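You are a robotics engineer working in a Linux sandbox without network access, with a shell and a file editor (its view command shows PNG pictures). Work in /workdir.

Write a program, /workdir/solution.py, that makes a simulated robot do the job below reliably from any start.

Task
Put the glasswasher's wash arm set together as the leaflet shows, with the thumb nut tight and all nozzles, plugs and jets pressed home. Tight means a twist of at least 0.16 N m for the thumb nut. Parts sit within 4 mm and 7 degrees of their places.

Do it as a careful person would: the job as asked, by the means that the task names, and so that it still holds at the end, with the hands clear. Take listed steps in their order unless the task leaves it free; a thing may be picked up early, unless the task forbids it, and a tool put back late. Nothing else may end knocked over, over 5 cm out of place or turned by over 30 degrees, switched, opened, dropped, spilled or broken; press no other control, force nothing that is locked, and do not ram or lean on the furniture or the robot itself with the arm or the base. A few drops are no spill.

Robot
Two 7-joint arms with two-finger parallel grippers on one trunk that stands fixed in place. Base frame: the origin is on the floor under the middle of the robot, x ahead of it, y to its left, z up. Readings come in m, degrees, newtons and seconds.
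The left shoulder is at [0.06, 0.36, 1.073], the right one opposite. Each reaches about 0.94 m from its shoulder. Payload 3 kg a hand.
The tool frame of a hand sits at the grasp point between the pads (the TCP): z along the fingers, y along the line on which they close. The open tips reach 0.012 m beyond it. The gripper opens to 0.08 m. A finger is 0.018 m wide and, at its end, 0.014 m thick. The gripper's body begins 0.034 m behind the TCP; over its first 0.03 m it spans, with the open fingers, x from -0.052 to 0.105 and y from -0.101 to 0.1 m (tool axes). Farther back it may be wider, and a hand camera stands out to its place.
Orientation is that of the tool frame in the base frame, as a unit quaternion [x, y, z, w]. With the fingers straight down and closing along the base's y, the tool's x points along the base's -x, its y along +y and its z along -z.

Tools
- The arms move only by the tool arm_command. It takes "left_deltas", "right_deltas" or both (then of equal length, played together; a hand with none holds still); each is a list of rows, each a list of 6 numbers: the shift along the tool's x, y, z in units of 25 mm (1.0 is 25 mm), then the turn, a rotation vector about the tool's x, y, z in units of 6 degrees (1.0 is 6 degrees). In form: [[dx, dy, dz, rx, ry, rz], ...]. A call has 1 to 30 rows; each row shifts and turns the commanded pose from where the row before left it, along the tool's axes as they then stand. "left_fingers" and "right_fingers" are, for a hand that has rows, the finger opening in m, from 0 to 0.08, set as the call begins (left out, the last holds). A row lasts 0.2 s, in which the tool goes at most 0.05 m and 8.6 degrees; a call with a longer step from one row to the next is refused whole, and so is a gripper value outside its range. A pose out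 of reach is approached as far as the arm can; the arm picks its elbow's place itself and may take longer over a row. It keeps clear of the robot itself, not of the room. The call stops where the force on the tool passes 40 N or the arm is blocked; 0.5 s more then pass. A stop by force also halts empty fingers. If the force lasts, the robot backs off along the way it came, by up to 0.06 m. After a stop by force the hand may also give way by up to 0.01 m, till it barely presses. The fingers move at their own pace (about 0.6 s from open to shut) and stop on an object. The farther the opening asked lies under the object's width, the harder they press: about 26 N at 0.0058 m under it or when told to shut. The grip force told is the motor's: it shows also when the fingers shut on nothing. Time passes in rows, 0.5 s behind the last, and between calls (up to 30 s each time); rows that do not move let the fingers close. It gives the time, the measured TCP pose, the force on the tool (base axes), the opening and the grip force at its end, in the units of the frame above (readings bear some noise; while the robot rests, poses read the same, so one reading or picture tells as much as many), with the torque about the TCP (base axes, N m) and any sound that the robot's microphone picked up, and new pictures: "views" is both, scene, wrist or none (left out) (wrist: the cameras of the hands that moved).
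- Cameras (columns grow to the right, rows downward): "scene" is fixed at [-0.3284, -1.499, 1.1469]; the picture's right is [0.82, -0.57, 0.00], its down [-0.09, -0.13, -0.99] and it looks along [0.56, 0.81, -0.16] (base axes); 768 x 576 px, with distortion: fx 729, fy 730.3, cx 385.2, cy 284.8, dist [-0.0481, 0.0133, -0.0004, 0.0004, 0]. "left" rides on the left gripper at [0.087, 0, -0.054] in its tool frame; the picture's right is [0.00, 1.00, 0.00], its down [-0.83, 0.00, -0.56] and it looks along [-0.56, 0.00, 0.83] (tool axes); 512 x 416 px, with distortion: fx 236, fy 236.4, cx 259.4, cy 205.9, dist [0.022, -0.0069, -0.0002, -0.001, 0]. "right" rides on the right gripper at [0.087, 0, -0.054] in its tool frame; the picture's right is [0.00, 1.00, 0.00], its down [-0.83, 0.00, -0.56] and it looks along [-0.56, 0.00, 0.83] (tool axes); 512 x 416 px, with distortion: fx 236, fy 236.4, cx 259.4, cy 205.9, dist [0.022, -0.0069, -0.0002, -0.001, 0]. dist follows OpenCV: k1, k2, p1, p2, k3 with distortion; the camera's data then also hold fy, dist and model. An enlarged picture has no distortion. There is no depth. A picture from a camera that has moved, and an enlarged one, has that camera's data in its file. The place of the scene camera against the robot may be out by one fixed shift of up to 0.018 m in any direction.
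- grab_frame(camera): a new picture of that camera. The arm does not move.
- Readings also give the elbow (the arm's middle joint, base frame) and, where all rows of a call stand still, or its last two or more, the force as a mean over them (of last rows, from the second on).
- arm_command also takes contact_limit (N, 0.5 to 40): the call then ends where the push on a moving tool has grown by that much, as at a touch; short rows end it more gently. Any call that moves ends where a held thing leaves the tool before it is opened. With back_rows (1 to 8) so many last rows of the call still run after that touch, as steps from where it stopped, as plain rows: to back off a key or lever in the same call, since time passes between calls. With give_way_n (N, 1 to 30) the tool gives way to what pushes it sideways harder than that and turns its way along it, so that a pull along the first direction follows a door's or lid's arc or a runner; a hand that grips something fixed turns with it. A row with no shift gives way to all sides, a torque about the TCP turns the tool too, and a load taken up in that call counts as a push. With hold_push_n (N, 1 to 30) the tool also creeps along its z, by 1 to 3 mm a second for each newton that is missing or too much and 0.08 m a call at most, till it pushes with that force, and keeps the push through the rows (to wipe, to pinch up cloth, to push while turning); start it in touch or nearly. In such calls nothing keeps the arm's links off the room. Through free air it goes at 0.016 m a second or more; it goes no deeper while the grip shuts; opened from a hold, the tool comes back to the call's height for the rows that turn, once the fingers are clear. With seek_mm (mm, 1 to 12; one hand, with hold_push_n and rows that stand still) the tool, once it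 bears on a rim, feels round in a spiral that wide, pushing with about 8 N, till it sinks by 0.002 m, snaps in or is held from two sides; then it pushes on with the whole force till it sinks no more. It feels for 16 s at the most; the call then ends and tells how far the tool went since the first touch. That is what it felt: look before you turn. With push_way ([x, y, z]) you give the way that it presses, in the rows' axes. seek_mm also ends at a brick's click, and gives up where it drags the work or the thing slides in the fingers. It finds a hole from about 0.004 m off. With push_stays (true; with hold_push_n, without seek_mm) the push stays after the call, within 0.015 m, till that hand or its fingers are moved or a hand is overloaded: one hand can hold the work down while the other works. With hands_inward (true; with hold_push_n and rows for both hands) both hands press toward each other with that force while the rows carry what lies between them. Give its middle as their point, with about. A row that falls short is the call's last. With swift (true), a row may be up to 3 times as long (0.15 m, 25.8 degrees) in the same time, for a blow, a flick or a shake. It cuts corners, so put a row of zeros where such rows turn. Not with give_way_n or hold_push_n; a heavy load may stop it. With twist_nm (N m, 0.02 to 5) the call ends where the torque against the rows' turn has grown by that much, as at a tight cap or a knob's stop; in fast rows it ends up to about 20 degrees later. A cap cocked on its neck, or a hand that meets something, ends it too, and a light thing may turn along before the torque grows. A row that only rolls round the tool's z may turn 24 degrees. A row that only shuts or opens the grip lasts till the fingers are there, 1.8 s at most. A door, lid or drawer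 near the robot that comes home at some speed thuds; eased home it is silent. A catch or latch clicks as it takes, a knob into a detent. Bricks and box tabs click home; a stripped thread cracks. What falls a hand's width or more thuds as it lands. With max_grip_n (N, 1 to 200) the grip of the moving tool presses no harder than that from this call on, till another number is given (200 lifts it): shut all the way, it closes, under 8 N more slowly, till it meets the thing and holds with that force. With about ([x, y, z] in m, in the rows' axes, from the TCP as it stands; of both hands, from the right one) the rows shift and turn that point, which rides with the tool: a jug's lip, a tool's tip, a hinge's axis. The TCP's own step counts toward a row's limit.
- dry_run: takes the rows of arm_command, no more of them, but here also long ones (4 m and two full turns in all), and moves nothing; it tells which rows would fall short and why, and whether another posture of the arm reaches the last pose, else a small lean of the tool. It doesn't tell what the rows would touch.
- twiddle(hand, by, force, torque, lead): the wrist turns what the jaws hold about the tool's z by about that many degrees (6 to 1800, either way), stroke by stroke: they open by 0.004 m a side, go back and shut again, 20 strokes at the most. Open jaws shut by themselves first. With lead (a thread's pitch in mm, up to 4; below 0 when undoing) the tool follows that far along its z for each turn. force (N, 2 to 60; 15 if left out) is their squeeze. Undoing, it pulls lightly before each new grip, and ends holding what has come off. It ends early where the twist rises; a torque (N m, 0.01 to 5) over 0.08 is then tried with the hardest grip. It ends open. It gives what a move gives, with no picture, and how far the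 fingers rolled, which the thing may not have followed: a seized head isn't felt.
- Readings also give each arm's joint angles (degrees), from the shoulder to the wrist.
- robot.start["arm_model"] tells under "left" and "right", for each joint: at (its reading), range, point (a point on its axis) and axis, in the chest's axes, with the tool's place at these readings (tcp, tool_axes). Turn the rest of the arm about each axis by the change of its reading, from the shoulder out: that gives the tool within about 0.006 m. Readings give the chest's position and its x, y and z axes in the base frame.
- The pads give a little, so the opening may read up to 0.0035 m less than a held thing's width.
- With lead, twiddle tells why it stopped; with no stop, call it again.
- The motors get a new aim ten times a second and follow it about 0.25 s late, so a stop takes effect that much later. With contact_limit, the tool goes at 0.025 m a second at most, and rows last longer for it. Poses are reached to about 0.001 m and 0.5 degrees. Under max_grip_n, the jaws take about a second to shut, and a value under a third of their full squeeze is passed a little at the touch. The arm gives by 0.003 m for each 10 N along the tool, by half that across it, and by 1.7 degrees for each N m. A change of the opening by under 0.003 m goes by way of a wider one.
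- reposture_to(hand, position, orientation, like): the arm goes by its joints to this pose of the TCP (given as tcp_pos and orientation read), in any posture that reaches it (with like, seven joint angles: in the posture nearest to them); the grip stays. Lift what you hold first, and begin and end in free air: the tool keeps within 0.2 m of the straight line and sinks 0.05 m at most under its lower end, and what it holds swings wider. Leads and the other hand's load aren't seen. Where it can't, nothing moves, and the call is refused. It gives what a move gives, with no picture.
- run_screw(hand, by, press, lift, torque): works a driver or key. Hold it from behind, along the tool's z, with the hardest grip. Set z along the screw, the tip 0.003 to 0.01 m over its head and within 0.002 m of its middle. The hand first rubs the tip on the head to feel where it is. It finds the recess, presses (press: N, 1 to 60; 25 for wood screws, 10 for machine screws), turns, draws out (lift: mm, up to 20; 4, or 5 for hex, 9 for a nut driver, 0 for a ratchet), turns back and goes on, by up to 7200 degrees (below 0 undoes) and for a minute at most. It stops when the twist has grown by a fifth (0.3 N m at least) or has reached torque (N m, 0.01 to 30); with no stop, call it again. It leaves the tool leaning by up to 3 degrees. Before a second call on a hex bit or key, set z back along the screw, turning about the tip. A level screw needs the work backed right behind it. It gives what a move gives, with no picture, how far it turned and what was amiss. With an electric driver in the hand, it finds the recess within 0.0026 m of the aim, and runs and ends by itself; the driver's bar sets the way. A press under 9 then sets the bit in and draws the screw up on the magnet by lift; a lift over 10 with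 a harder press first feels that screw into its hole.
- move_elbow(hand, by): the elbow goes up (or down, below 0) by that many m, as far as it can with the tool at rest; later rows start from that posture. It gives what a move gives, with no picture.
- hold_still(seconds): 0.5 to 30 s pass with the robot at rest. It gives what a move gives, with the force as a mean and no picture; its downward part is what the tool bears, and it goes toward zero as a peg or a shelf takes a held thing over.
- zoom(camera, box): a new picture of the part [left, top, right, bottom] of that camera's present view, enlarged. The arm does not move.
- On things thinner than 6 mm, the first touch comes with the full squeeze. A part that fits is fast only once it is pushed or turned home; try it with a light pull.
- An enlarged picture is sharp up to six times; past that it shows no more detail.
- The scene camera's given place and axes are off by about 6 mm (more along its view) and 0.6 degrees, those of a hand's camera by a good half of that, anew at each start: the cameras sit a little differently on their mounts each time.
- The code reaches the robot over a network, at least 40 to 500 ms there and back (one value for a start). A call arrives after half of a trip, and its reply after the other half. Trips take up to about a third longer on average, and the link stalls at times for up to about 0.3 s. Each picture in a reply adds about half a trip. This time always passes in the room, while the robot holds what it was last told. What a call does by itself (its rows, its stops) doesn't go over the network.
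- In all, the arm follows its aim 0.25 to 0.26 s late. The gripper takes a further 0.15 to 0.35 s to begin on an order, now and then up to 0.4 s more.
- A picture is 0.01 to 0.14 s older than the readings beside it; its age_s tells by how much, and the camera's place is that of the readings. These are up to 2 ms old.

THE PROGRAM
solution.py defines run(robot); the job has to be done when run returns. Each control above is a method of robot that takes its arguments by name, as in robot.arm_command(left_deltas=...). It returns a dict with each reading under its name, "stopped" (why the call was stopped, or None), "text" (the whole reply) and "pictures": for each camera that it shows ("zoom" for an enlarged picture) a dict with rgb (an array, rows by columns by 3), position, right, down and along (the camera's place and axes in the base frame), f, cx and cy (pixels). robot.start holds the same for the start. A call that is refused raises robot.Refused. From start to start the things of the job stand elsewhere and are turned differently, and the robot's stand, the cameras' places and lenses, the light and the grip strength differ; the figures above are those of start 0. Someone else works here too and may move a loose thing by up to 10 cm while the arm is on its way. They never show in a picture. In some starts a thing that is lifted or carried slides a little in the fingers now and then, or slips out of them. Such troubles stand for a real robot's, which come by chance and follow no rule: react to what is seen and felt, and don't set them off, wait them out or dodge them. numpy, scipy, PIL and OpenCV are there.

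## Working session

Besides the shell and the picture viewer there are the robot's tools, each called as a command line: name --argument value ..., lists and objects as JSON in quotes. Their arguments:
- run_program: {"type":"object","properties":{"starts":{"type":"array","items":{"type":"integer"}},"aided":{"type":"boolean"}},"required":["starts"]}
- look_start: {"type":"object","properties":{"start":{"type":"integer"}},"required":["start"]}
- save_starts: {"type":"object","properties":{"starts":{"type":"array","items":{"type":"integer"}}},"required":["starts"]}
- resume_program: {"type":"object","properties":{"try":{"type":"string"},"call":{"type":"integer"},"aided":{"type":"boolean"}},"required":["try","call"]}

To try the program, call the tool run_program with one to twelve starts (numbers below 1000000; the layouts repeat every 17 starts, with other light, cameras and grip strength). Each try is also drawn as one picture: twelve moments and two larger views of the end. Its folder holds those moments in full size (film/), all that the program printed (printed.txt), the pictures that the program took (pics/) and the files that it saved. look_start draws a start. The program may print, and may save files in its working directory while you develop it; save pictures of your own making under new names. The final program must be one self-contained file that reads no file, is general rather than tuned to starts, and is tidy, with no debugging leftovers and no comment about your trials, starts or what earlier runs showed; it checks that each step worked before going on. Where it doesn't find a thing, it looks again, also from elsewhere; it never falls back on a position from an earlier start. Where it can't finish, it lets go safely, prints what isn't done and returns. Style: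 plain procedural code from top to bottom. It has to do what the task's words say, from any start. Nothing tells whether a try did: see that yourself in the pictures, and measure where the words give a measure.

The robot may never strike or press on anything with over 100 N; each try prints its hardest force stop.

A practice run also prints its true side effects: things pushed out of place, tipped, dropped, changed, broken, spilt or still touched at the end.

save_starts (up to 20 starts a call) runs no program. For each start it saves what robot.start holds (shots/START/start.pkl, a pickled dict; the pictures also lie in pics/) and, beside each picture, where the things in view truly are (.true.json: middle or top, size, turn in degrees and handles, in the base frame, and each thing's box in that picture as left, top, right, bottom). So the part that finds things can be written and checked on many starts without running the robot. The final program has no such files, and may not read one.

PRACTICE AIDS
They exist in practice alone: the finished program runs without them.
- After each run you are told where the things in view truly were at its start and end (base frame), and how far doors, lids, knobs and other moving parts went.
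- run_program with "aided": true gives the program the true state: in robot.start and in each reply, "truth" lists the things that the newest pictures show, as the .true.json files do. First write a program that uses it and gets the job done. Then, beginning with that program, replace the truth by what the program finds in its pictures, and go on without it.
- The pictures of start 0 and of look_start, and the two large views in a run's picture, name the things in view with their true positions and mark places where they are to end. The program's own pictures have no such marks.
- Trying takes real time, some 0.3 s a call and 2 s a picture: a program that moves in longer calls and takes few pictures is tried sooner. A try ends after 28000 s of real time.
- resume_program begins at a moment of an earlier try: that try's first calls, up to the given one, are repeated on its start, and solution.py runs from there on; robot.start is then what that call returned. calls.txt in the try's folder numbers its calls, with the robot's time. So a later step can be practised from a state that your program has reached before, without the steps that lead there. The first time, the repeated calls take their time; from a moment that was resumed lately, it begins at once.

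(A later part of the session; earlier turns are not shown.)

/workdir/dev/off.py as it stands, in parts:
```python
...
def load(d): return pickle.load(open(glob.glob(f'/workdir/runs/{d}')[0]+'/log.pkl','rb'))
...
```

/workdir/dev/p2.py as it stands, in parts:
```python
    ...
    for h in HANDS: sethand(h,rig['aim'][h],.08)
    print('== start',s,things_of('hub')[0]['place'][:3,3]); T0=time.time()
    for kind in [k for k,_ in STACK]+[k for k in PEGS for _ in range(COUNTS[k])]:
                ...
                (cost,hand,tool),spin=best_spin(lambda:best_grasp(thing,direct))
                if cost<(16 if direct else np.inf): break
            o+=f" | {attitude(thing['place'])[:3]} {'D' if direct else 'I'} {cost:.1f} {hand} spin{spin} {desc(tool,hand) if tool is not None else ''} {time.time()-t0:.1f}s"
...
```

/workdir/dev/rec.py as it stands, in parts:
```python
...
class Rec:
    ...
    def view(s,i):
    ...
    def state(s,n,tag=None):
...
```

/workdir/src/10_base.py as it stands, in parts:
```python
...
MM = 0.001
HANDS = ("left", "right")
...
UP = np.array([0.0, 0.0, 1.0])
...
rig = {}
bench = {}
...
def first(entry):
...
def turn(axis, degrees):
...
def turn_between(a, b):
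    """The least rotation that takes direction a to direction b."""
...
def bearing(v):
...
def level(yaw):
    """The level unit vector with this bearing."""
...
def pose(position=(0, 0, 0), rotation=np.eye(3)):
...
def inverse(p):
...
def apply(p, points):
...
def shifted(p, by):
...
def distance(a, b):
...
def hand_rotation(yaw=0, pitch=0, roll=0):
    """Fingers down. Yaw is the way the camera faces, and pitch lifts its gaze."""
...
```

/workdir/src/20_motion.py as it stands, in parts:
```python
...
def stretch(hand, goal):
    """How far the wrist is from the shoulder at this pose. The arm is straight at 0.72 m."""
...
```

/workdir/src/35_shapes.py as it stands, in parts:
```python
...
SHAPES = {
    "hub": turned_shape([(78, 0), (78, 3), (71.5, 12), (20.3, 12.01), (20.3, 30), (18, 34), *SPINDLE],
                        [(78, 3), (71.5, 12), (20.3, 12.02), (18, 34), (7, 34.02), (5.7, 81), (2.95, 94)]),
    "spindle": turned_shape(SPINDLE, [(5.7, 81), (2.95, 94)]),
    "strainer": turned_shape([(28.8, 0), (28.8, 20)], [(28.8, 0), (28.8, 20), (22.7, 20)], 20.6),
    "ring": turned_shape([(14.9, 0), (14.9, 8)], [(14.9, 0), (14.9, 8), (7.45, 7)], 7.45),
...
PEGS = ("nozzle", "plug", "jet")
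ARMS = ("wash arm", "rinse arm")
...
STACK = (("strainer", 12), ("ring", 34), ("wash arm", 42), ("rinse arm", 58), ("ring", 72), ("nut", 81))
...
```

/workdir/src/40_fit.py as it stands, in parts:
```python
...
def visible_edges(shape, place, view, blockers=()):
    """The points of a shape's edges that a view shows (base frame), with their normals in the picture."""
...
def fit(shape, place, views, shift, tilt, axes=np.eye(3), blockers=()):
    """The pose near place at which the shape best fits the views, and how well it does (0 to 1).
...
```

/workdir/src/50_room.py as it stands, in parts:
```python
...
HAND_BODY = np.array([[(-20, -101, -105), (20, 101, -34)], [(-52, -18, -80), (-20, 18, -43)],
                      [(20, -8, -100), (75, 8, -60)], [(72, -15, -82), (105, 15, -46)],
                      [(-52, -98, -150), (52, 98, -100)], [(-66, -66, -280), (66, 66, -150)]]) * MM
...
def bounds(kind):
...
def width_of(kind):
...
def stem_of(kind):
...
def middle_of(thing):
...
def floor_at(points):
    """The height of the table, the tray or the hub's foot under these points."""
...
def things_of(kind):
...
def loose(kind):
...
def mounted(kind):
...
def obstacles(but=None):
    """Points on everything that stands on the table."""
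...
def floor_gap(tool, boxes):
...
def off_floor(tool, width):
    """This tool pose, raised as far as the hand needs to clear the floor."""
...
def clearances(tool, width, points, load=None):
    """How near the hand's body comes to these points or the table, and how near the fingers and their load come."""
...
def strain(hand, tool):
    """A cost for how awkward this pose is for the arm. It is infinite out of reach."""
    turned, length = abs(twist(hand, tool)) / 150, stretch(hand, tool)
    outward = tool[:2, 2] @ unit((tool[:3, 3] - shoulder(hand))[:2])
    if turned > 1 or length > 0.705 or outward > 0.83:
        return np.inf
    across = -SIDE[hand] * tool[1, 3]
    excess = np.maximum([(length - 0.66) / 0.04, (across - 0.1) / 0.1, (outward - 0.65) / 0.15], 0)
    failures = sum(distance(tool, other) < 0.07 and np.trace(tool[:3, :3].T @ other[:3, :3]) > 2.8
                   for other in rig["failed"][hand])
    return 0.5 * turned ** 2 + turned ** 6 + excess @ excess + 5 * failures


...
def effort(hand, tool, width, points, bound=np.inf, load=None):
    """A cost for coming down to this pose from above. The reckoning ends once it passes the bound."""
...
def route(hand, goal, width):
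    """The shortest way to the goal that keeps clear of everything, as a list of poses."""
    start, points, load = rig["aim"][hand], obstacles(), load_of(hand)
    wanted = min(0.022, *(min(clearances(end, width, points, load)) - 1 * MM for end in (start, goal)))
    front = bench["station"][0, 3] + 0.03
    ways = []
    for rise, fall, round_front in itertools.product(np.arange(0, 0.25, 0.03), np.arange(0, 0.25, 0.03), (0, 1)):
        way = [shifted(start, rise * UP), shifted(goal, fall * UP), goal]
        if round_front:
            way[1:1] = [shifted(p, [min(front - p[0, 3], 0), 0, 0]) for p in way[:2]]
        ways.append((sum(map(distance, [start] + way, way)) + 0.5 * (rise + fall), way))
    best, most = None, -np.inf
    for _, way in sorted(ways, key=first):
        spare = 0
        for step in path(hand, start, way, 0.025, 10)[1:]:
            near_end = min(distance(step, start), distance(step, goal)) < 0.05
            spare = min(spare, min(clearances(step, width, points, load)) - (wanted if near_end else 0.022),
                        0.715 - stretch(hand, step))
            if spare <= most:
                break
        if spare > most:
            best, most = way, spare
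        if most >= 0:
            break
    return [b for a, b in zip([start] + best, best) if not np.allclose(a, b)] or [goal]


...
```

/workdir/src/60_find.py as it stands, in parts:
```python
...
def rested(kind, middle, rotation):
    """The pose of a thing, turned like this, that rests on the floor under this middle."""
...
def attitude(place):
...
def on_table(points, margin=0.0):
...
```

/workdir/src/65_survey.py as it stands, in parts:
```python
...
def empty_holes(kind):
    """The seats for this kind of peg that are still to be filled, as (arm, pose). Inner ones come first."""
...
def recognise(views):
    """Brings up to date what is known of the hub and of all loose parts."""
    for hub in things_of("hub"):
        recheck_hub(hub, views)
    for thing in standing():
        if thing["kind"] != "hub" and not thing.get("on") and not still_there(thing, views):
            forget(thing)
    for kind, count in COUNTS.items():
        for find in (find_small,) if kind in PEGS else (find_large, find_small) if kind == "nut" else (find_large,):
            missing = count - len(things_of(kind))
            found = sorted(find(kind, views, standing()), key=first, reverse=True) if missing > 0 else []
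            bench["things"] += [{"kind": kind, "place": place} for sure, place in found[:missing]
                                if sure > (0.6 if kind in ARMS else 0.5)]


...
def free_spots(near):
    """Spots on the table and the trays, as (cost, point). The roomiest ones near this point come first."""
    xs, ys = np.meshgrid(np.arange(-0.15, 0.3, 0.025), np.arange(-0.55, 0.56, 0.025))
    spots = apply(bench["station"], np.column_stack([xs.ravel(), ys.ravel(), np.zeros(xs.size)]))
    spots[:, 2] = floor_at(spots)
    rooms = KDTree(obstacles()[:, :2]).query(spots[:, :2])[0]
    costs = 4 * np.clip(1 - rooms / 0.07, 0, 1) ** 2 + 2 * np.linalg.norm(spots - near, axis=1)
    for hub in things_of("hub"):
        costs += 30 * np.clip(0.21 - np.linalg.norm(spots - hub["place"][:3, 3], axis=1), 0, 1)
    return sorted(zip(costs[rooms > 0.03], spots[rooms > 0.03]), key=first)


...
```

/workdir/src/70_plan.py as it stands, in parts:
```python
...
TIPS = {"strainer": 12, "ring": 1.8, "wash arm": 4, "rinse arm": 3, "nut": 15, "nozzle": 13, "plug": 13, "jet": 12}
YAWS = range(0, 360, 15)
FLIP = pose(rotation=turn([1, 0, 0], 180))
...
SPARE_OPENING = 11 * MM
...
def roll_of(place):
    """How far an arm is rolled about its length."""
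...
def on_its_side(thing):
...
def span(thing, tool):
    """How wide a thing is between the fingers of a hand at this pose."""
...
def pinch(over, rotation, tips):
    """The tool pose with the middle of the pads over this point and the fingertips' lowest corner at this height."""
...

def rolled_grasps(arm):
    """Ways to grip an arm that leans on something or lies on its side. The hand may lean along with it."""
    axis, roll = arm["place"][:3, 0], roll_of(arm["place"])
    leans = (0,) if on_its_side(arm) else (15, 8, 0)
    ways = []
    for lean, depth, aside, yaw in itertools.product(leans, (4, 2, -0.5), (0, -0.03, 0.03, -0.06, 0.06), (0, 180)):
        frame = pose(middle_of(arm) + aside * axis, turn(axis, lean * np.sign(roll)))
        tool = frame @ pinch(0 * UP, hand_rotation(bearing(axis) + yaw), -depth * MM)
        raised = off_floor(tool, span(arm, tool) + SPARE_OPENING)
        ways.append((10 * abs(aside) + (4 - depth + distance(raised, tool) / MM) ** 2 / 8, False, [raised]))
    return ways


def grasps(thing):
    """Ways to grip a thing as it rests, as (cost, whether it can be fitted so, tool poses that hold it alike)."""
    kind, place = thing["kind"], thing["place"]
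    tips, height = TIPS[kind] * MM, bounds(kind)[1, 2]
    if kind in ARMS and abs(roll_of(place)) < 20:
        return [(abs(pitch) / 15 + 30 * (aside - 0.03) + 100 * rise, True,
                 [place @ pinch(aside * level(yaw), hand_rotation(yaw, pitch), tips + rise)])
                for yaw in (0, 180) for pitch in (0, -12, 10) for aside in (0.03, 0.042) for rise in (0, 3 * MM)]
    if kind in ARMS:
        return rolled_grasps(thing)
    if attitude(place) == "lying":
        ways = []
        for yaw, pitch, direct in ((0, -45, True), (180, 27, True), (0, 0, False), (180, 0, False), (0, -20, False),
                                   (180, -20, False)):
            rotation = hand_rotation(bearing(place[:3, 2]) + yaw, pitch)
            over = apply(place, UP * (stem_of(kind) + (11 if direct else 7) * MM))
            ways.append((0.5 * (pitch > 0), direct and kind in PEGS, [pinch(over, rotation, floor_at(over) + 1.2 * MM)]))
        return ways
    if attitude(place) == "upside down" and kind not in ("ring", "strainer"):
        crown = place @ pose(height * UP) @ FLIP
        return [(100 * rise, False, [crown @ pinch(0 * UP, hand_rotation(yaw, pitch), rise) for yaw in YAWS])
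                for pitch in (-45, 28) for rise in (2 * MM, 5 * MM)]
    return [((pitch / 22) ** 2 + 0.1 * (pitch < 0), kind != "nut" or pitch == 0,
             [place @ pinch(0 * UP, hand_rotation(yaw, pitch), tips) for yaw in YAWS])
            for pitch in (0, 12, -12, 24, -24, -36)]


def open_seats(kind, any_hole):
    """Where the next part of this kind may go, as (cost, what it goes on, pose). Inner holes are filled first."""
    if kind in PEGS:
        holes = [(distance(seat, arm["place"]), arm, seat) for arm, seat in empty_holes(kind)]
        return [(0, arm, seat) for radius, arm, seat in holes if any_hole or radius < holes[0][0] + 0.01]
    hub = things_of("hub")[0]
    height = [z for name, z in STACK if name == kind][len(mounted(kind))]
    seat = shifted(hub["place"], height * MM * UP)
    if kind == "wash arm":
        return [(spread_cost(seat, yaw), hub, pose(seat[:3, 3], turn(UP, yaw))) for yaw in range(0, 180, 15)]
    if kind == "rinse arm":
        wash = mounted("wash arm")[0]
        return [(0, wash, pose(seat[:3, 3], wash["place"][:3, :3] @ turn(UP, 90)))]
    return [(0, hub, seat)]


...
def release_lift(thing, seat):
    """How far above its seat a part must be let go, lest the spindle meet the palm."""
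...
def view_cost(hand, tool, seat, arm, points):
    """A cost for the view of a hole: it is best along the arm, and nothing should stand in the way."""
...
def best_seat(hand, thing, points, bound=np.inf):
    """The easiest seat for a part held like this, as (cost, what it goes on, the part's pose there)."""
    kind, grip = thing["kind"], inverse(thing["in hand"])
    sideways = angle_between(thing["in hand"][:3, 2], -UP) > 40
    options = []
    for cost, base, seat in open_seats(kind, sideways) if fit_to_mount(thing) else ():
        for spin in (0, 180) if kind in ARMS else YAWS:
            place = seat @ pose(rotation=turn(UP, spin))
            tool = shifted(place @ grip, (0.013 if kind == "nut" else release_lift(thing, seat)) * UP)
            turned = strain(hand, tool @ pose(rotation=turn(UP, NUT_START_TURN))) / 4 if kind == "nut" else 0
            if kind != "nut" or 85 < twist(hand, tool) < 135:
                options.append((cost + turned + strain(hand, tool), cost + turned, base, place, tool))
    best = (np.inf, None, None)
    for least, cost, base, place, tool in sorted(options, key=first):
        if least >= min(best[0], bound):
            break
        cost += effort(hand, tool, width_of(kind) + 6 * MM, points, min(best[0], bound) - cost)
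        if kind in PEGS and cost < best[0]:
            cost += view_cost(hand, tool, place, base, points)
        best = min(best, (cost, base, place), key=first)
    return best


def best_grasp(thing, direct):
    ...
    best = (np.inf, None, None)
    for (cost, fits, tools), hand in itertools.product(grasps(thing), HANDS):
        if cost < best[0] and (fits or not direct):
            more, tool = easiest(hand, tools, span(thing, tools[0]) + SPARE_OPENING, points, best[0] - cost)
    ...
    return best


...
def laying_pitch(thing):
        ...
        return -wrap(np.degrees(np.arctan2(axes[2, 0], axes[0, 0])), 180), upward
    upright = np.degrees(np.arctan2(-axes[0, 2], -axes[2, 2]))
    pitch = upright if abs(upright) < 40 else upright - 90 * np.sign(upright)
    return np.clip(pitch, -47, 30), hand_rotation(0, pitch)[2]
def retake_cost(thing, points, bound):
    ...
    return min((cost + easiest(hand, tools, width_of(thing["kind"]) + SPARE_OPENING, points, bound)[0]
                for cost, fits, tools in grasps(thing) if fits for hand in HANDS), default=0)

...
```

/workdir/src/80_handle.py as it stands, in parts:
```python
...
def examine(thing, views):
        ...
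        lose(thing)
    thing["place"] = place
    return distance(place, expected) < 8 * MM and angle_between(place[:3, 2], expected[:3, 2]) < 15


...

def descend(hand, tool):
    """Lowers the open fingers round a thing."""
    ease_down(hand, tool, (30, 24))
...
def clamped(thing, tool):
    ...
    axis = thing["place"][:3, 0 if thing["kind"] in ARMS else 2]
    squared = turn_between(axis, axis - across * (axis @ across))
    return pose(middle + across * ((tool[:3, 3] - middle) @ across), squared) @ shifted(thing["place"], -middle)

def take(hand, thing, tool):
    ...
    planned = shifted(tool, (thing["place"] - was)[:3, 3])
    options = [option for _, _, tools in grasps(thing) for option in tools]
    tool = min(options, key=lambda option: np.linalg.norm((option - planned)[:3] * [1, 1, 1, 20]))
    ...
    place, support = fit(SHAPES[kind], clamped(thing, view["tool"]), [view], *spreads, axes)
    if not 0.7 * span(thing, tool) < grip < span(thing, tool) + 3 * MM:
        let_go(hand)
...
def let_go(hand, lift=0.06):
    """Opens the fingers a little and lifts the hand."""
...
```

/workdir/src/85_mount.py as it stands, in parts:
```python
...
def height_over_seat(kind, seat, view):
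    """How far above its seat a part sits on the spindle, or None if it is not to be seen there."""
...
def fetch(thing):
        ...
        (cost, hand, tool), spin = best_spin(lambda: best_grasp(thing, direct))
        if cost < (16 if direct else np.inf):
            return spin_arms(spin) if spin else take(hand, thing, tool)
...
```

View /workdir/pics/s.png

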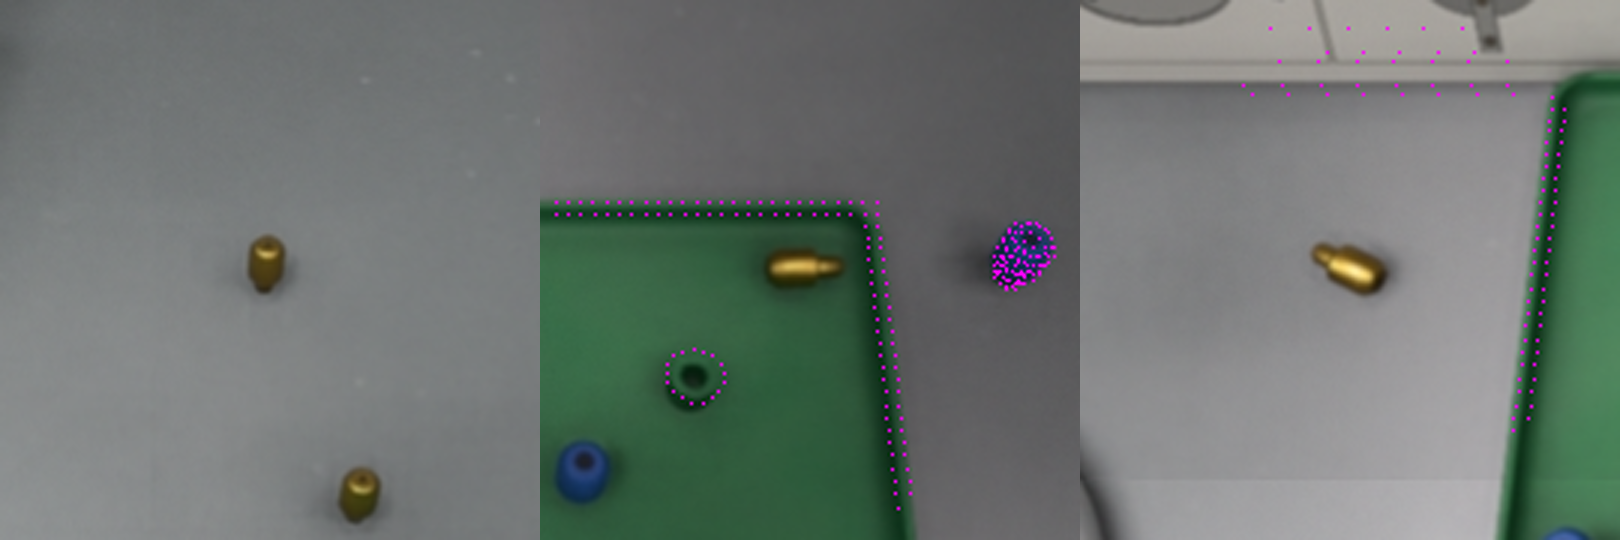

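```bash
cd /workdir; python3 - <<'EOF'
def sub(path, old, new):
    s=open(path).read()
    assert s.count(old)==1, (path, old, s.count(old))
    open(path,'w').write(s.replace(old,new))
def between(path, a, b, new):
    s=open(path).read(); i=s.index(a); j=s.index(b,i) if b else len(s)
    open(path,'w').write(s[:i]+new+s[j:])
P='src/70_plan.py'
sub(P,'''def grasps(thing):''','''def lying_grasps(thing):
    """Ways to grip a part that lies on its side: leaning far enough to fit it so, or else any way that gets it free."""
    kind, place = thing["kind"], thing["place"]
    along, floor = bearing(place[:3, 2]), floor_at(middle_of(thing))
    head = apply(place, UP * (stem_of(kind) + 11 * MM))
    ways = [(cost, kind in PEGS, [pinch(head, hand_rotation(along + yaw, pitch), floor + 1.2 * MM)])
            for cost, yaw, pitch in ((0, 0, -45), (0.5, 180, 27))]
    leans = ((0, 0), (-20, 0), (0, -10), (0, 10))
    shifts = ((0, 0), (0, -3.5), (0, 3.5), (-4, 0), (4, 0))
    for skew, (pitch, roll), shift, tips in itertools.product((0, 90, -25, 25), leans, shifts, (1.2, 4.5, 8.8)):
        cost = np.hypot(*shift) / 4 + abs(roll) / 10 + (skew != 0) + (tips * MM / width_of(kind)) ** 3 * 12
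        for yaw in (along + skew, along + skew + 180):
            over = middle_of(thing) + 4 * MM * place[:3, 2] * (skew != 90) + turn(UP, yaw)[:, :2] @ shift * MM
            tool = pinch(over, hand_rotation(yaw, pitch, roll), floor + tips * MM)
            ways.append((cost, False, [off_floor(tool, width_of(kind) + SPARE_OPENING) if roll else tool]))
    return sorted(ways, key=first)


def grasps(thing):''')
between(P,'''    if attitude(place) == "lying":
        ways = []''','def open_seats','''    if attitude(place) == "lying":
        return lying_grasps(thing)
    if attitude(place) == "upside down" and kind not in ("ring", "strainer"):
        crown = place @ pose(height * UP) @ FLIP
        return [(100 * rise + 6 * (pitch == 0), False, [crown @ pinch(0 * UP, hand_rotation(yaw, pitch), rise) for yaw in YAWS])
                for pitch in (-45, 28, 0) for rise in (2 * MM, 5 * MM)]
    return [((pitch / 22) ** 2 + 0.1 * (pitch < 0) + 400 * rise, kind != "nut" or pitch == 0,
             [place @ pinch(0 * UP, hand_rotation(yaw, pitch), tips + rise) for yaw in YAWS])
            for rise in (0, 3 * MM) for pitch in (0, 12, -12, 24, -24, -36, -47)]


''')
sub(P,'''    upright = np.degrees(np.arctan2(-axes[0, 2], -axes[2, 2]))
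''','''    upright = np.degrees(np.arctan2(-axes[0, 2], -axes[2, 2])) if abs(axes[1, 2]) < 0.7 else 0
''')
sub('src/50_room.py','''    if turned > 1 or length > 0.705 or outward > 0.83:''','''    if turned > 1 or length > 0.715 or outward > 0.83:''')
sub('src/50_room.py','''    excess = np.maximum([(length - 0.66) / 0.04, (across - 0.1) / 0.1, (outward - 0.65) / 0.15], 0)''',
'''    excess = np.maximum([(length - 0.66) / 0.04, (length - 0.7) / 0.005, (across - 0.1) / 0.1, (outward - 0.65) / 0.15], 0)''')
sub('src/50_room.py','0.715 - stretch(hand, step))','0.717 - stretch(hand, step))')
P='src/80_handle.py'
sub(P,'''    squared = turn_between(axis, axis - across * (axis @ across))
''','''    squared = turn_between(axis, axis - across * (axis @ across) * (abs(axis @ across) < 0.6))
''')
sub(P,'''    descend(hand, tool)
    if kind in ARMS:''','''    if np.isinf(effort(hand, tool, span(thing, tool) + SPARE_OPENING, obstacles(but=thing))):
        return
    descend(hand, tool)
    if kind in ARMS:''')
sub(P,'''    if not 0.7 * span(thing, tool) < grip <''','''    if not 0.7 * min(span(thing, tool), width_of(kind)) < grip <''')
EOF
cd dev; (python3 p2.py 3 4 > /tmp/a.txt 2>&1 &) ; python3 p2.py 8; sleep 12; cat /tmp/a.txt
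cat > t.py <<'EOF'
from off import *
b,r=pickle.load(open(f'/workdir/dev/bench8.pkl','rb')); bench.clear(); bench.update(b); rig.update(r)
hub=things_of('hub')[0]
for kind,z in STACK:
    th=loose(kind)[0]; th.update(on=hub if kind!='rinse arm' else mounted('wash arm')[0],place=pose(hub['place'][:3,3]+z*MM*UP,turn(UP,110+90*(kind=='rinse arm'))))
for kind in PEGS:
  th=loose(kind)[0]; pl=rested(kind,np.array([.55,-.3,.74]),turn([0,1,0],90)); pts=obstacles(but=th)
  for c,f,(tool,) in [g for g in lying_grasps(dict(kind=kind,place=pl)) if g[1]]:
    ih=inverse(tool)@pl; print(kind,'in hand',ih[:3,3]*1000,ih[:3,2],'pick floor gap',floor_gap(tool,HAND_BODY)*1000)
    for arm,seat in empty_holes(kind)[1::2]:
        o=''
        for spin in range(0,360,30):
            t=seat@pose(rotation=turn(UP,spin))@inverse(ih); bd,fg=clearances(t,width_of(kind)+.006,pts)
            o+=f" {bd*1000:.0f}/{fg*1000:.1f}/{view_cost('right',t,seat,arm,pts):.0f}"
        print('   ',round(distance(seat,arm['place'])*1000),o)
EOF
python3 t.py
```

```text
== start 8 [0.643 0.052 0.74 ]
nozzle    | lyi D 6.9 right spin25 tw60 lean27 3.5s -> 6.2 spin0 tw41 lean63 0.4s route 0.4s
jet       | upr D 9.6 right spin0 tw131 lean47 5.2s -> 1.0 spin0 tw-10 lean47 0.2s route 0.5s
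jet       | lyi I 2.1 right spin0 tw-126 lean20 3.4s -> down tw25 lean20 [ 0.74 -0.47  0.75] 13.4s | lyi I 0.0 right spin0 tw-0 lean20 3.5s -> down tw-5 lean20 [ 0.74 -0.47  0.75] 2.8s | lyi I 0.0 right spin0 tw-5 lean0 2.9s -> down tw-5 lean0 [ 0.74 -0.47  0.75] 3.0s | lyi I 0.0 right spin0 tw-5 lean0 3.2s -> down tw-5 lean0 [ 0.74 -0.47  0.75] 3.1s | lyi I 0.0 right spin0 tw-5 lean0 3.1s -> down tw-5 lean0 [ 0.74 -0.47  0.75] 3.1s
   total 67s
== start 3 [0.594 0.062 0.74 ]
rinse arm | lyi I 1.9 left spin-25 tw61 lean15 3.2s -> down tw40 lean0 [0.6  0.4  0.74] 0.3s | upr D 0.2 left spin0 tw41 lean0 0.1s -> 0.2 spin0 tw-84 lean0 0.0s route 0.3s yaw20
jet       | lyi I 3.0 right spin0 tw-34 lean10 4.4s -> down tw7 lean5 [ 0.83 -0.24  0.75] 3.6s | lyi I 1.0 right spin0 tw32 lean0 5.0s -> down tw13 lean0 [ 0.84 -0.32  0.75] 11.2s | lyi I 0.6 right spin0 tw13 lean27 3.8s -> down tw13 lean27 [ 0.86 -0.32  0.75] 1.5s | lyi I 0.8 right spin0 tw13 lean27 3.7s -> down tw13 lean27 [ 0.86 -0.32  0.75] 1.6s | lyi I 0.8 right spin0 tw13 lean27 3.8s -> down tw13 lean27 [ 0.86 -0.32  0.75] 1.7s
nozzle in hand [10.304  0.    22.394] [-0.707  0.    -0.707] pick floor gap 9.685281374238519
    40  -19/-1.2/3 -19/-7.1/0 -11/-7.0/1 3/-2.3/2 9/-1.4/1 17/-1.4/0 -10/0.0/0 17/-1.4/0 9/-1.4/1 3/-2.3/2 -11/-7.0/1 -19/-7.1/0
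    69  -14/-1.2/3 -20/-0.7/0 -20/-1.1/1 3/-0.4/2 9/-1.3/1 18/-1.3/0 15/-0.6/0 20/-1.3/0 9/-1.3/1 3/-0.4/2 -20/-1.1/1 -20/-0.7/0
    98  -13/-0.7/3 -12/-1.2/0 -19/-1.2/1 3/-0.4/2 17/-1.0/1 23/-0.8/0 23/-1.1/0 17/-0.8/0 25/-1.0/1 3/-0.4/2 -19/-1.2/1 -12/-1.2/0
nozzle in hand [-16.076   0.     17.706] [ 0.891 -0.    -0.454] pick floor gap 9.295290427928759
    40  -18/-3.1/0 -16/-7.9/0 -12/-7.8/1 -11/-2.3/2 -3/-1.1/1 0/-0.6/0 -10/-0.2/0 0/-0.6/0 -3/-1.1/1 -2/-2.3/2 -12/-7.8/1 -16/-7.9/0
    69  -20/0.6/0 -20/-1.1/0 -16/-0.7/1 -5/0.1/2 -2/-1.0/1 1/-1.0/0 -10/0.2/0 1/-1.0/0 -2/-1.0/1 -2/0.1/2 -16/-0.7/1 -20/-1.1/0
    98  -20/0.2/0 -20/-1.1/0 -20/-0.9/1 -2/0.1/2 14/-0.8/1 10/-1.2/0 10/0.5/0 10/-1.2/0 14/-0.8/1 -2/0.1/2 -20/-0.9/1 -20/-1.1/0
plug in hand [12.779  0.    19.92 ] [-0.707  0.    -0.707] pick floor gap 9.685281374238519
    130  -14/-0.5/0 -2/-1.0/0 -4/-1.2/1 16/-0.0/2 25/-1.4/1 25/-1.3/0 25/-0.9/0 19/-1.3/0 20/-1.4/1 16/-0.0/2 -4/-1.2/1 -2/-1.0/0
plug in hand [-17.665   0.     14.588] [ 0.891 -0.    -0.454] pick floor gap 9.295290427928759
    130  -24/0.1/0 -25/-1.1/0 -5/-0.5/1 12/-0.7/2 25/-1.0/1 25/-0.4/0 30/-0.3/0 25/-0.4/0 25/-1.0/1 18/-0.7/2 -5/-0.5/1 -25/-1.1/0
jet in hand [ 8.607  0.    22.677] [-0.707  0.    -0.707] pick floor gap 9.685281374238519
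    58  -13/-0.9/3 -9/-5.4/0 -9/-2.4/1 14/0.4/2 24/-1.5/1 23/-1.0/0 23/0.1/0 22/-1.0/0 24/-1.5/1 14/0.4/2 -9/-2.4/1 -9/-5.4/0
    108  -14/-0.3/0 -10/-1.4/0 -10/-1.3/1 15/0.4/2 30/-0.7/1 30/-0.6/0 30/-1.4/0 30/-0.6/0 23/-0.7/1 15/0.4/2 -10/-1.3/1 -10/-1.4/0
jet in hand [-14.549   0.     18.499] [ 0.891 -0.    -0.454] pick floor gap 9.295290427928759
    58  -20/0.4/0 -20/-7.1/0 -8/-2.4/1 18/-0.5/2 13/-0.7/1 6/-1.1/0 0/-0.9/0 6/-1.1/0 13/-0.7/1 18/-0.5/2 -8/-2.4/1 -20/-7.1/0
    108  -12/-1.0/0 -11/-0.8/0 -20/-0.6/1 18/-0.5/2 30/-0.9/1 30/-0.6/0 30/0.5/0 30/-0.6/0 30/-0.9/1 18/-0.5/2 -20/-0.6/1 -11/-0.8/0
```

```bash
cd /workdir; python3 - <<'EOF'
def sub(path, old, new):
    s=open(path).read()
    assert s.count(old)==1, (path, old, s.count(old))
    open(path,'w').write(s.replace(old,new))
def between(path, a, b, new):
    s=open(path).read(); i=s.index(a); j=s.index(b,i) if b else len(s)
    open(path,'w').write(s[:i]+new+s[j:])
P='src/70_plan.py'
between(P,'def rolled_grasps','def open_seats','''def flat_arm_grasps(arm):
    """Ways to grip an arm beside its bore, so that the bore is in sight of the camera."""
    ways = []
    for yaw, pitch, aside, rise in itertools.product((0, 180), (0, -12, 10), (0.03, 0.042), (0, 3 * MM)):
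        tool = arm["place"] @ pinch(aside * level(yaw), hand_rotation(yaw, pitch), TIPS[arm["kind"]] * MM + rise)
        ways.append((abs(pitch) / 15 + 30 * (aside - 0.03) + 100 * rise, [tool]))
    return ways


def rolled_arm_grasps(arm):
    """Ways to grip an arm that leans on something or lies on its side. The hand may lean along with it."""
    axis, roll = arm["place"][:3, 0], roll_of(arm["place"])
    leans = (0,) if on_its_side(arm) else (15, 8, 0)
    ways = []
    for lean, depth, aside, yaw in itertools.product(leans, (4, 2, -0.5), (0, -0.03, 0.03, -0.06, 0.06), (0, 180)):
        frame = pose(middle_of(arm) + aside * axis, turn(axis, lean * np.sign(roll)))
        tool = frame @ pinch(0 * UP, hand_rotation(bearing(axis) + yaw), -depth * MM)
        raised = off_floor(tool, span(arm, tool) + SPARE_OPENING)
        ways.append((10 * abs(aside) + (4 - depth + distance(raised, tool) / MM) ** 2 / 8, [raised]))
    return ways


def upright_grasps(thing, pitches):
    tips = TIPS[thing["kind"]] * MM
    return [((pitch / 22) ** 2 + 0.1 * (pitch < 0) + 400 * rise,
             [thing["place"] @ pinch(0 * UP, hand_rotation(yaw, pitch), tips + rise) for yaw in YAWS])
            for rise in (0, 3 * MM) for pitch in pitches]


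def upside_down_grasps(thing):
    """Ways to grip a part that stands on its head. Leaning ones allow it to be laid on its side."""
    crown = thing["place"] @ pose(bounds(thing["kind"])[1, 2] * UP) @ FLIP
    return [(100 * tips + 6 * (pitch == 0), [crown @ pinch(0 * UP, hand_rotation(yaw, pitch), tips) for yaw in YAWS])
            for pitch in (-45, 28, 0) for tips in (2 * MM, 5 * MM)]


def leaning_grasps(peg):
    """Ways to grip a lying peg's head with the hand leaning so far that the peg can be turned upright."""
    head = apply(peg["place"], UP * (stem_of(peg["kind"]) + 11 * MM))
    return [(cost, [pinch(head, hand_rotation(bearing(peg["place"][:3, 2]) + yaw, pitch), floor_at(head) + 1.2 * MM)])
            for cost, yaw, pitch in ((0, 0, -45), (0.5, 180, 27))]


def lying_grasps(thing):
    """Ways to get a lying part out of a tight spot: across it, askew or end to end, and off its middle or high up."""
    kind, axis, middle = thing["kind"], thing["place"][:3, 2], middle_of(thing)
    floor = floor_at(middle)
    leans = ((0, 0), (-20, 0), (0, -10), (0, 10))
    shifts = ((0, 0), (0, -3.5), (0, 3.5), (-4, 0), (4, 0))
    ways = []
    for skew, (pitch, roll), shift, tips in itertools.product((0, 90, -25, 25), leans, shifts, (1.2, 4.5, 8.8)):
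        cost = np.hypot(*shift) / 4 + abs(roll) / 10 + (skew != 0) + 12 * (tips * MM / width_of(kind)) ** 3
        for yaw in bearing(axis) + skew + np.array([0, 180]):
            over = middle + 4 * MM * axis * (skew != 90) + turn(UP, yaw)[:, :2] @ shift * MM
            tool = pinch(over, hand_rotation(yaw, pitch, roll), floor + tips * MM)
            ways.append((cost, [off_floor(tool, width_of(kind) + SPARE_OPENING) if roll else tool]))
    return sorted(ways, key=first)


def grasps(thing, direct):
    """Ways to grip a thing, as (cost, tool poses that hold it alike). From a direct one it can be fitted at once."""
    kind, rest = thing["kind"], attitude(thing["place"])
    if kind in ARMS and abs(roll_of(thing["place"])) < 20:
        return flat_arm_grasps(thing)
    if kind in ARMS:
        return [] if direct else rolled_arm_grasps(thing)
    if rest == "lying":
        return (leaning_grasps(thing) if kind in PEGS else []) + ([] if direct else lying_grasps(thing))
    if rest == "upside down" and kind in (*PEGS, "nut"):
        return [] if direct else upside_down_grasps(thing)
    return upright_grasps(thing, [0] if direct and kind == "nut" else [0, 12, -12, 24, -24, -36, -47])


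''')
sub(P,'''    for (cost, fits, tools), hand in itertools.product(grasps(thing), HANDS):
        if cost < best[0] and (fits or not direct):''','''    for (cost, tools), hand in itertools.product(grasps(thing, direct), HANDS):
        if cost < best[0]:''')
sub(P,'''                for cost, fits, tools in grasps(thing) if fits for hand in HANDS), default=0)''','''                for cost, tools in grasps(thing, True) for hand in HANDS), default=0)''')
sub(P,'''            tool = shifted(place @ grip, (0.013 if kind == "nut" else release_lift(thing, seat)) * UP)
''','''            lift = 0.013 if kind == "nut" else 3.5 * MM if sideways else release_lift(thing, seat)
            tool = shifted(place @ grip, lift * UP)
''')
sub('src/80_handle.py','for _, _, tools in grasps(thing) for','for _, tools in grasps(thing, False) for')
sub('src/80_handle.py','''    thing["place"] = place
    let_go(hand)
''','''    thing.update(place=place, moves=thing.get("moves", 0) + 1)
    let_go(hand)
''')
sub('src/85_mount.py','''        if cost < (16 if direct else np.inf):''','''        if cost < (12 + 6 * thing.get("moves", 0) if direct else np.inf):''')
sub('dev/p2.py','(16 if direct','(12+6*rnd if direct')
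sub('dev/p2.py',"    print('== start',s,","""    inv={1:'plug',5:'jet',7:'nozzle'}.get(s)
    if inv: th=things_of(inv)[0]; th['place']=rested(inv,middle_of(th),turn([1,0,0],180))
    print('== start',s,""")
EOF
cd dev; (python3 p2.py 3 4 1 7 > /tmp/a.txt 2>&1 &) ; python3 p2.py 8 5 13; sleep 32; cat /tmp/a.txt
```

```text
== start 8 [0.643 0.052 0.74 ]
nozzle    | lyi D 3.5 right spin0 tw60 lean27 0.2s -> 2.8 spin0 tw62 lean63 0.0s route 0.7s
jet       | upr D 9.0 right spin0 tw131 lean47 4.9s -> 0.4 spin0 tw96 lean47 0.1s route 0.3s
jet       | lyi I 2.1 right spin0 tw-126 lean20 1.0s -> down tw25 lean20 [ 0.74 -0.47  0.75] 1.3s | lyi D 2.7 right spin-80 tw0 lean27 0.4s -> 2.1 spin0 tw-136 lean63 0.1s route 0.1s
   total 24s
== start 5 [ 0.555 -0.066  0.74 ]
nozzle    | lyi I 1.6 left spin0 tw20 lean20 0.8s -> down tw-87 lean20 [0.52 0.19 0.75] 0.5s | lyi D 3.0 left spin80 tw93 lean45 1.1s -> 2.7 spin0 tw-38 lean45 0.1s route 0.1s
jet       | ups I 0.2 right spin0 tw21 lean45 0.2s -> down tw-69 lean30 [0.45 0.17 0.75] 1.1s | lyi D 3.5 left spin0 tw99 lean45 0.3s -> 3.2 spin0 tw123 lean45 0.1s route 0.9s
   total 27s
== start 13 [0.607 0.1   0.74 ]
rinse arm | topple inf None | lyi I 0.0 left spin0 tw-31 lean0 0.1s -> down tw19 lean1 [0.51 0.57 0.75] 2.2s | topple 0.0 left | upr D 0.1 left spin0 tw23 lean0 0.0s -> 0.1 spin0 tw-62 lean0 0.0s route 0.2s yaw45
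nozzle    | lyi D 7.3 right spin0 tw-31 lean27 0.3s -> 1.7 spin0 tw41 lean63 0.1s route 1.3s
   total 21s
== start 3 [0.594 0.062 0.74 ]
rinse arm | lyi I 1.9 left spin-25 tw61 lean15 2.6s -> down tw40 lean0 [0.6  0.4  0.74] 0.4s | upr D 0.2 left spin0 tw41 lean0 0.1s -> 0.2 spin0 tw-84 lean0 0.0s route 0.3s yaw20
jet       | lyi I 3.0 right spin0 tw-34 lean10 1.9s -> down tw7 lean5 [ 0.83 -0.24  0.75] 0.5s | lyi D 2.9 right spin0 tw32 lean27 0.4s -> 1.8 spin0 tw87 lean63 0.1s route 0.5s
jet       | lyi I 5.9 right spin0 tw51 lean10 9.0s -> down tw52 lean0 [ 0.81 -0.46  0.75] 0.4s | lyi D 5.4 right spin0 tw51 lean45 0.5s -> 5.0 spin0 tw35 lean45 0.1s route 1.1s
   total 34s
== start 4 [ 0.608 -0.042  0.74 ]
rinse arm | upr I 0.1 left spin0 tw62 lean8 0.2s -> down tw3 lean0 [0.56 0.2  0.74] 1.0s | upr D 0.2 left spin0 tw5 lean0 0.0s -> 0.2 spin0 tw-82 lean0 0.0s route 0.2s yaw-165
jet       | lyi D 1.5 right spin0 tw31 lean45 0.2s -> 1.4 spin0 tw-79 lean45 0.1s route 0.1s
   total 25s
== start 1 [0.571 0.127 0.74 ]
plug      | ups I 0.5 right spin0 tw30 lean28 0.2s -> down tw20 lean47 [ 0.71 -0.41  0.75] 1.9s | lyi D 3.5 right spin0 tw22 lean27 0.1s -> 2.9 spin0 tw51 lean63 0.1s route 0.3s
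   total 18s
== start 7 [0.459 0.098 0.74 ]
nozzle    | ups I 0.2 right spin0 tw38 lean45 0.2s -> down tw1 lean30 [ 0.3  -0.43  0.75] 6.4s | lyi D 3.7 right spin0 tw-1 lean45 0.1s -> 3.7 spin0 tw-119 lean45 0.1s route 0.7s
```

```bash
cd /workdir; python3 - <<'EOF'
def sub(path, old, new):
    s=open(path).read()
    assert s.count(old)==1, (path, old, s.count(old))
    open(path,'w').write(s.replace(old,new))
sub('src/65_survey.py','''    """Spots on the table and the trays, as (cost, point). The roomiest ones near this point come first."""''','''    """Spots on the table and the trays, as (cost, point). Roomy ones near this point and far from the edge come first."""''')
sub('src/65_survey.py','''    for hub in things_of("hub"):
        costs +=''','''    costs += 1.5 * (~on_table(spots, 0.13) & (spots[:, 2] == bench["table"]))
    for hub in things_of("hub"):
        costs +=''')
EOF
cd dev; cat > t.py <<'EOF'
from rec import *
for s in (0,6):
    R=Rec('010',s)
    for f in R.fits:
        if f['who'] not in('over_spindle','seat_error','measure_hub'): continue
        st=R.state(f['n']); V=[R.view(i) for i in f['ids']]; v=V[-1]; hub=things_of('hub')[0]
        tr=next((t['centre'] for t in R.views[f['ids'][-1]]['truth'] if t['name']=='spindle hub'),None)
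        B=[(SHAPES[k],p) for k,p in f['blockers']]
        if f['who']=='over_spindle':
            ih=[g for g in R.fits if g['ids']==f['ids'] and g['who']=='see_in_hand'][-1]
            v['in front'].append((SHAPES[ih['kind']],ih['place'])); B=[b for b in B if b[0] is not SHAPES[ih['kind']] or distance(b[1],ih['place'])>.005]
            if ih['kind'] in('ring','nut'):
                p,sup=fit(SHAPES['spindle'],f['start'],[v],(5,5,0),0,blockers=B)
                n=len(visible_edges(SHAPES['spindle'],p,v,B)[0])
                far=max(fit(SHAPES['spindle'],shifted(f['start'],d),[v],(5,5,0),0,blockers=B)[1] for d in([0,.02,0],[.02,0,0],[-.02,0,0],[0,-.02,0]))
                print(s,f['ids'],ih['kind'],'hub',round(f['support'],2),(f['place'][:2,3]-tr[:2])*1000,'spindle',round(sup,2),n,(p[:2,3]-tr[:2])*1000,'false',round(far,2))
        elif f['who']=='measure_hub':
            p,sup=fit(SHAPES['hub'],f['start'],V,(6,6,0),0,blockers=B); print(s,f['ids'],'measure',round(f['support'],2),round(sup,2),(p[:2,3]-tr[:2])*1000)
        elif f['kind']!='nut':
            seat=shifted(f['start'],-2*MM*UP); things=bench['things']; bench['things']=[dict(kind=k,place=p) for k,p in f['blockers']]
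            r=height_over_seat(f['kind'],seat,v); o=f"{s} {f['ids']} {f['kind']} rise {r and round(r*1000,1)} old s {f['support']:.2f}"
            nxt={'strainer':('ring',34),'ring':('wash arm',42) if seat[2,3]<.79 else None,'wash arm':('rinse arm',58),'rinse arm':('ring',72)}[f['kind']]
            if nxt:
                bench['things'].append(dict(kind=f['kind'],place=seat)); r=height_over_seat(nxt[0],pose([*seat[:2,3],bench['table']+nxt[1]*MM],seat[:3,:3]@turn(UP,90)),v); o+=f' | false {nxt[0]} {r}'
            print(o)
EOF
python3 t.py
```

```text
0 [11, 12] measure 0.6 0.6 [1.189 1.296]
0 [17] strainer rise 0.8 old s 0.91 | false ring None
0 [20] ring hub 0.89 [ 1.16  -0.961] spindle 0.87 63 [ 1.158 -0.971] false 0.56
0 [21] ring hub 0.61 [0.754 0.469] spindle 0.65 83 [ 1.191 -1.343] false 0.56
0 [26] ring hub 0.9 [ 0.913 -0.738] spindle 0.87 63 [ 0.93  -0.781] false 0.5
0 [27] ring hub 0.69 [ 1.064 -0.354] spindle 0.7 85 [ 1.327 -1.57 ] false 0.56
0 [28] ring rise 0.9 old s 0.79 | false wash arm None
0 [51, 52] measure 0.58 0.59 [0.989 1.023]
0 [55] wash arm rise 0.2 old s 0.90 | false rinse arm None
0 [69] rinse arm rise 0.9 old s 0.68 | false ring None
0 [72] ring hub 0.62 [-0.74 -0.98] spindle 0.58 54 [-0.656 -0.871] false 0.41
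0 [73] ring hub 0.47 [-0.342 -0.914] spindle 0.62 46 [-0.472 -1.408] false 0.47
0 [74] ring rise 0.8 old s 0.61
0 [77] nut hub 0.7 [0.823 0.664] spindle 0.83 33 [0.569 0.567] false 0.49
0 [78] nut hub 0.69 [0.9   0.876] spindle 0.7 24 [0.892 0.886] false 0.53
0 [80, 81] measure 0.48 0.51 [0.801 1.001]
0 [178, 179] measure 0.46 0.5 [0.288 0.48 ]
6 [11, 12] measure 0.68 0.68 [1.108 0.284]
6 [17] strainer rise -0.2 old s 0.93 | false ring None
6 [20] ring hub 0.94 [-0.719 -0.715] spindle 0.95 64 [-0.705 -0.677] false 0.46
6 [21] ring hub 0.86 [-0.653 -0.635] spindle 0.89 77 [-0.701 -0.763] false 0.57
6 [26] ring hub 0.93 [-0.879 -0.672] spindle 0.9 63 [-0.854 -0.586] false 0.47
6 [27] ring hub 0.87 [-0.745 -0.552] spindle 0.86 77 [-0.788 -0.668] false 0.54
6 [42] ring hub 0.71 [ 0.527 -0.01 ] spindle 0.66 66 [ 0.508 -0.046] false 0.3
6 [43] ring hub 0.55 [ 0.931 -0.22 ] spindle 0.53 58 [ 0.594 -0.319] false 0.28
6 [44] ring rise 0.7 old s 0.39 | false wash arm None
6 [71, 72] measure 0.46 0.47 [ 0.235 -0.368]
```

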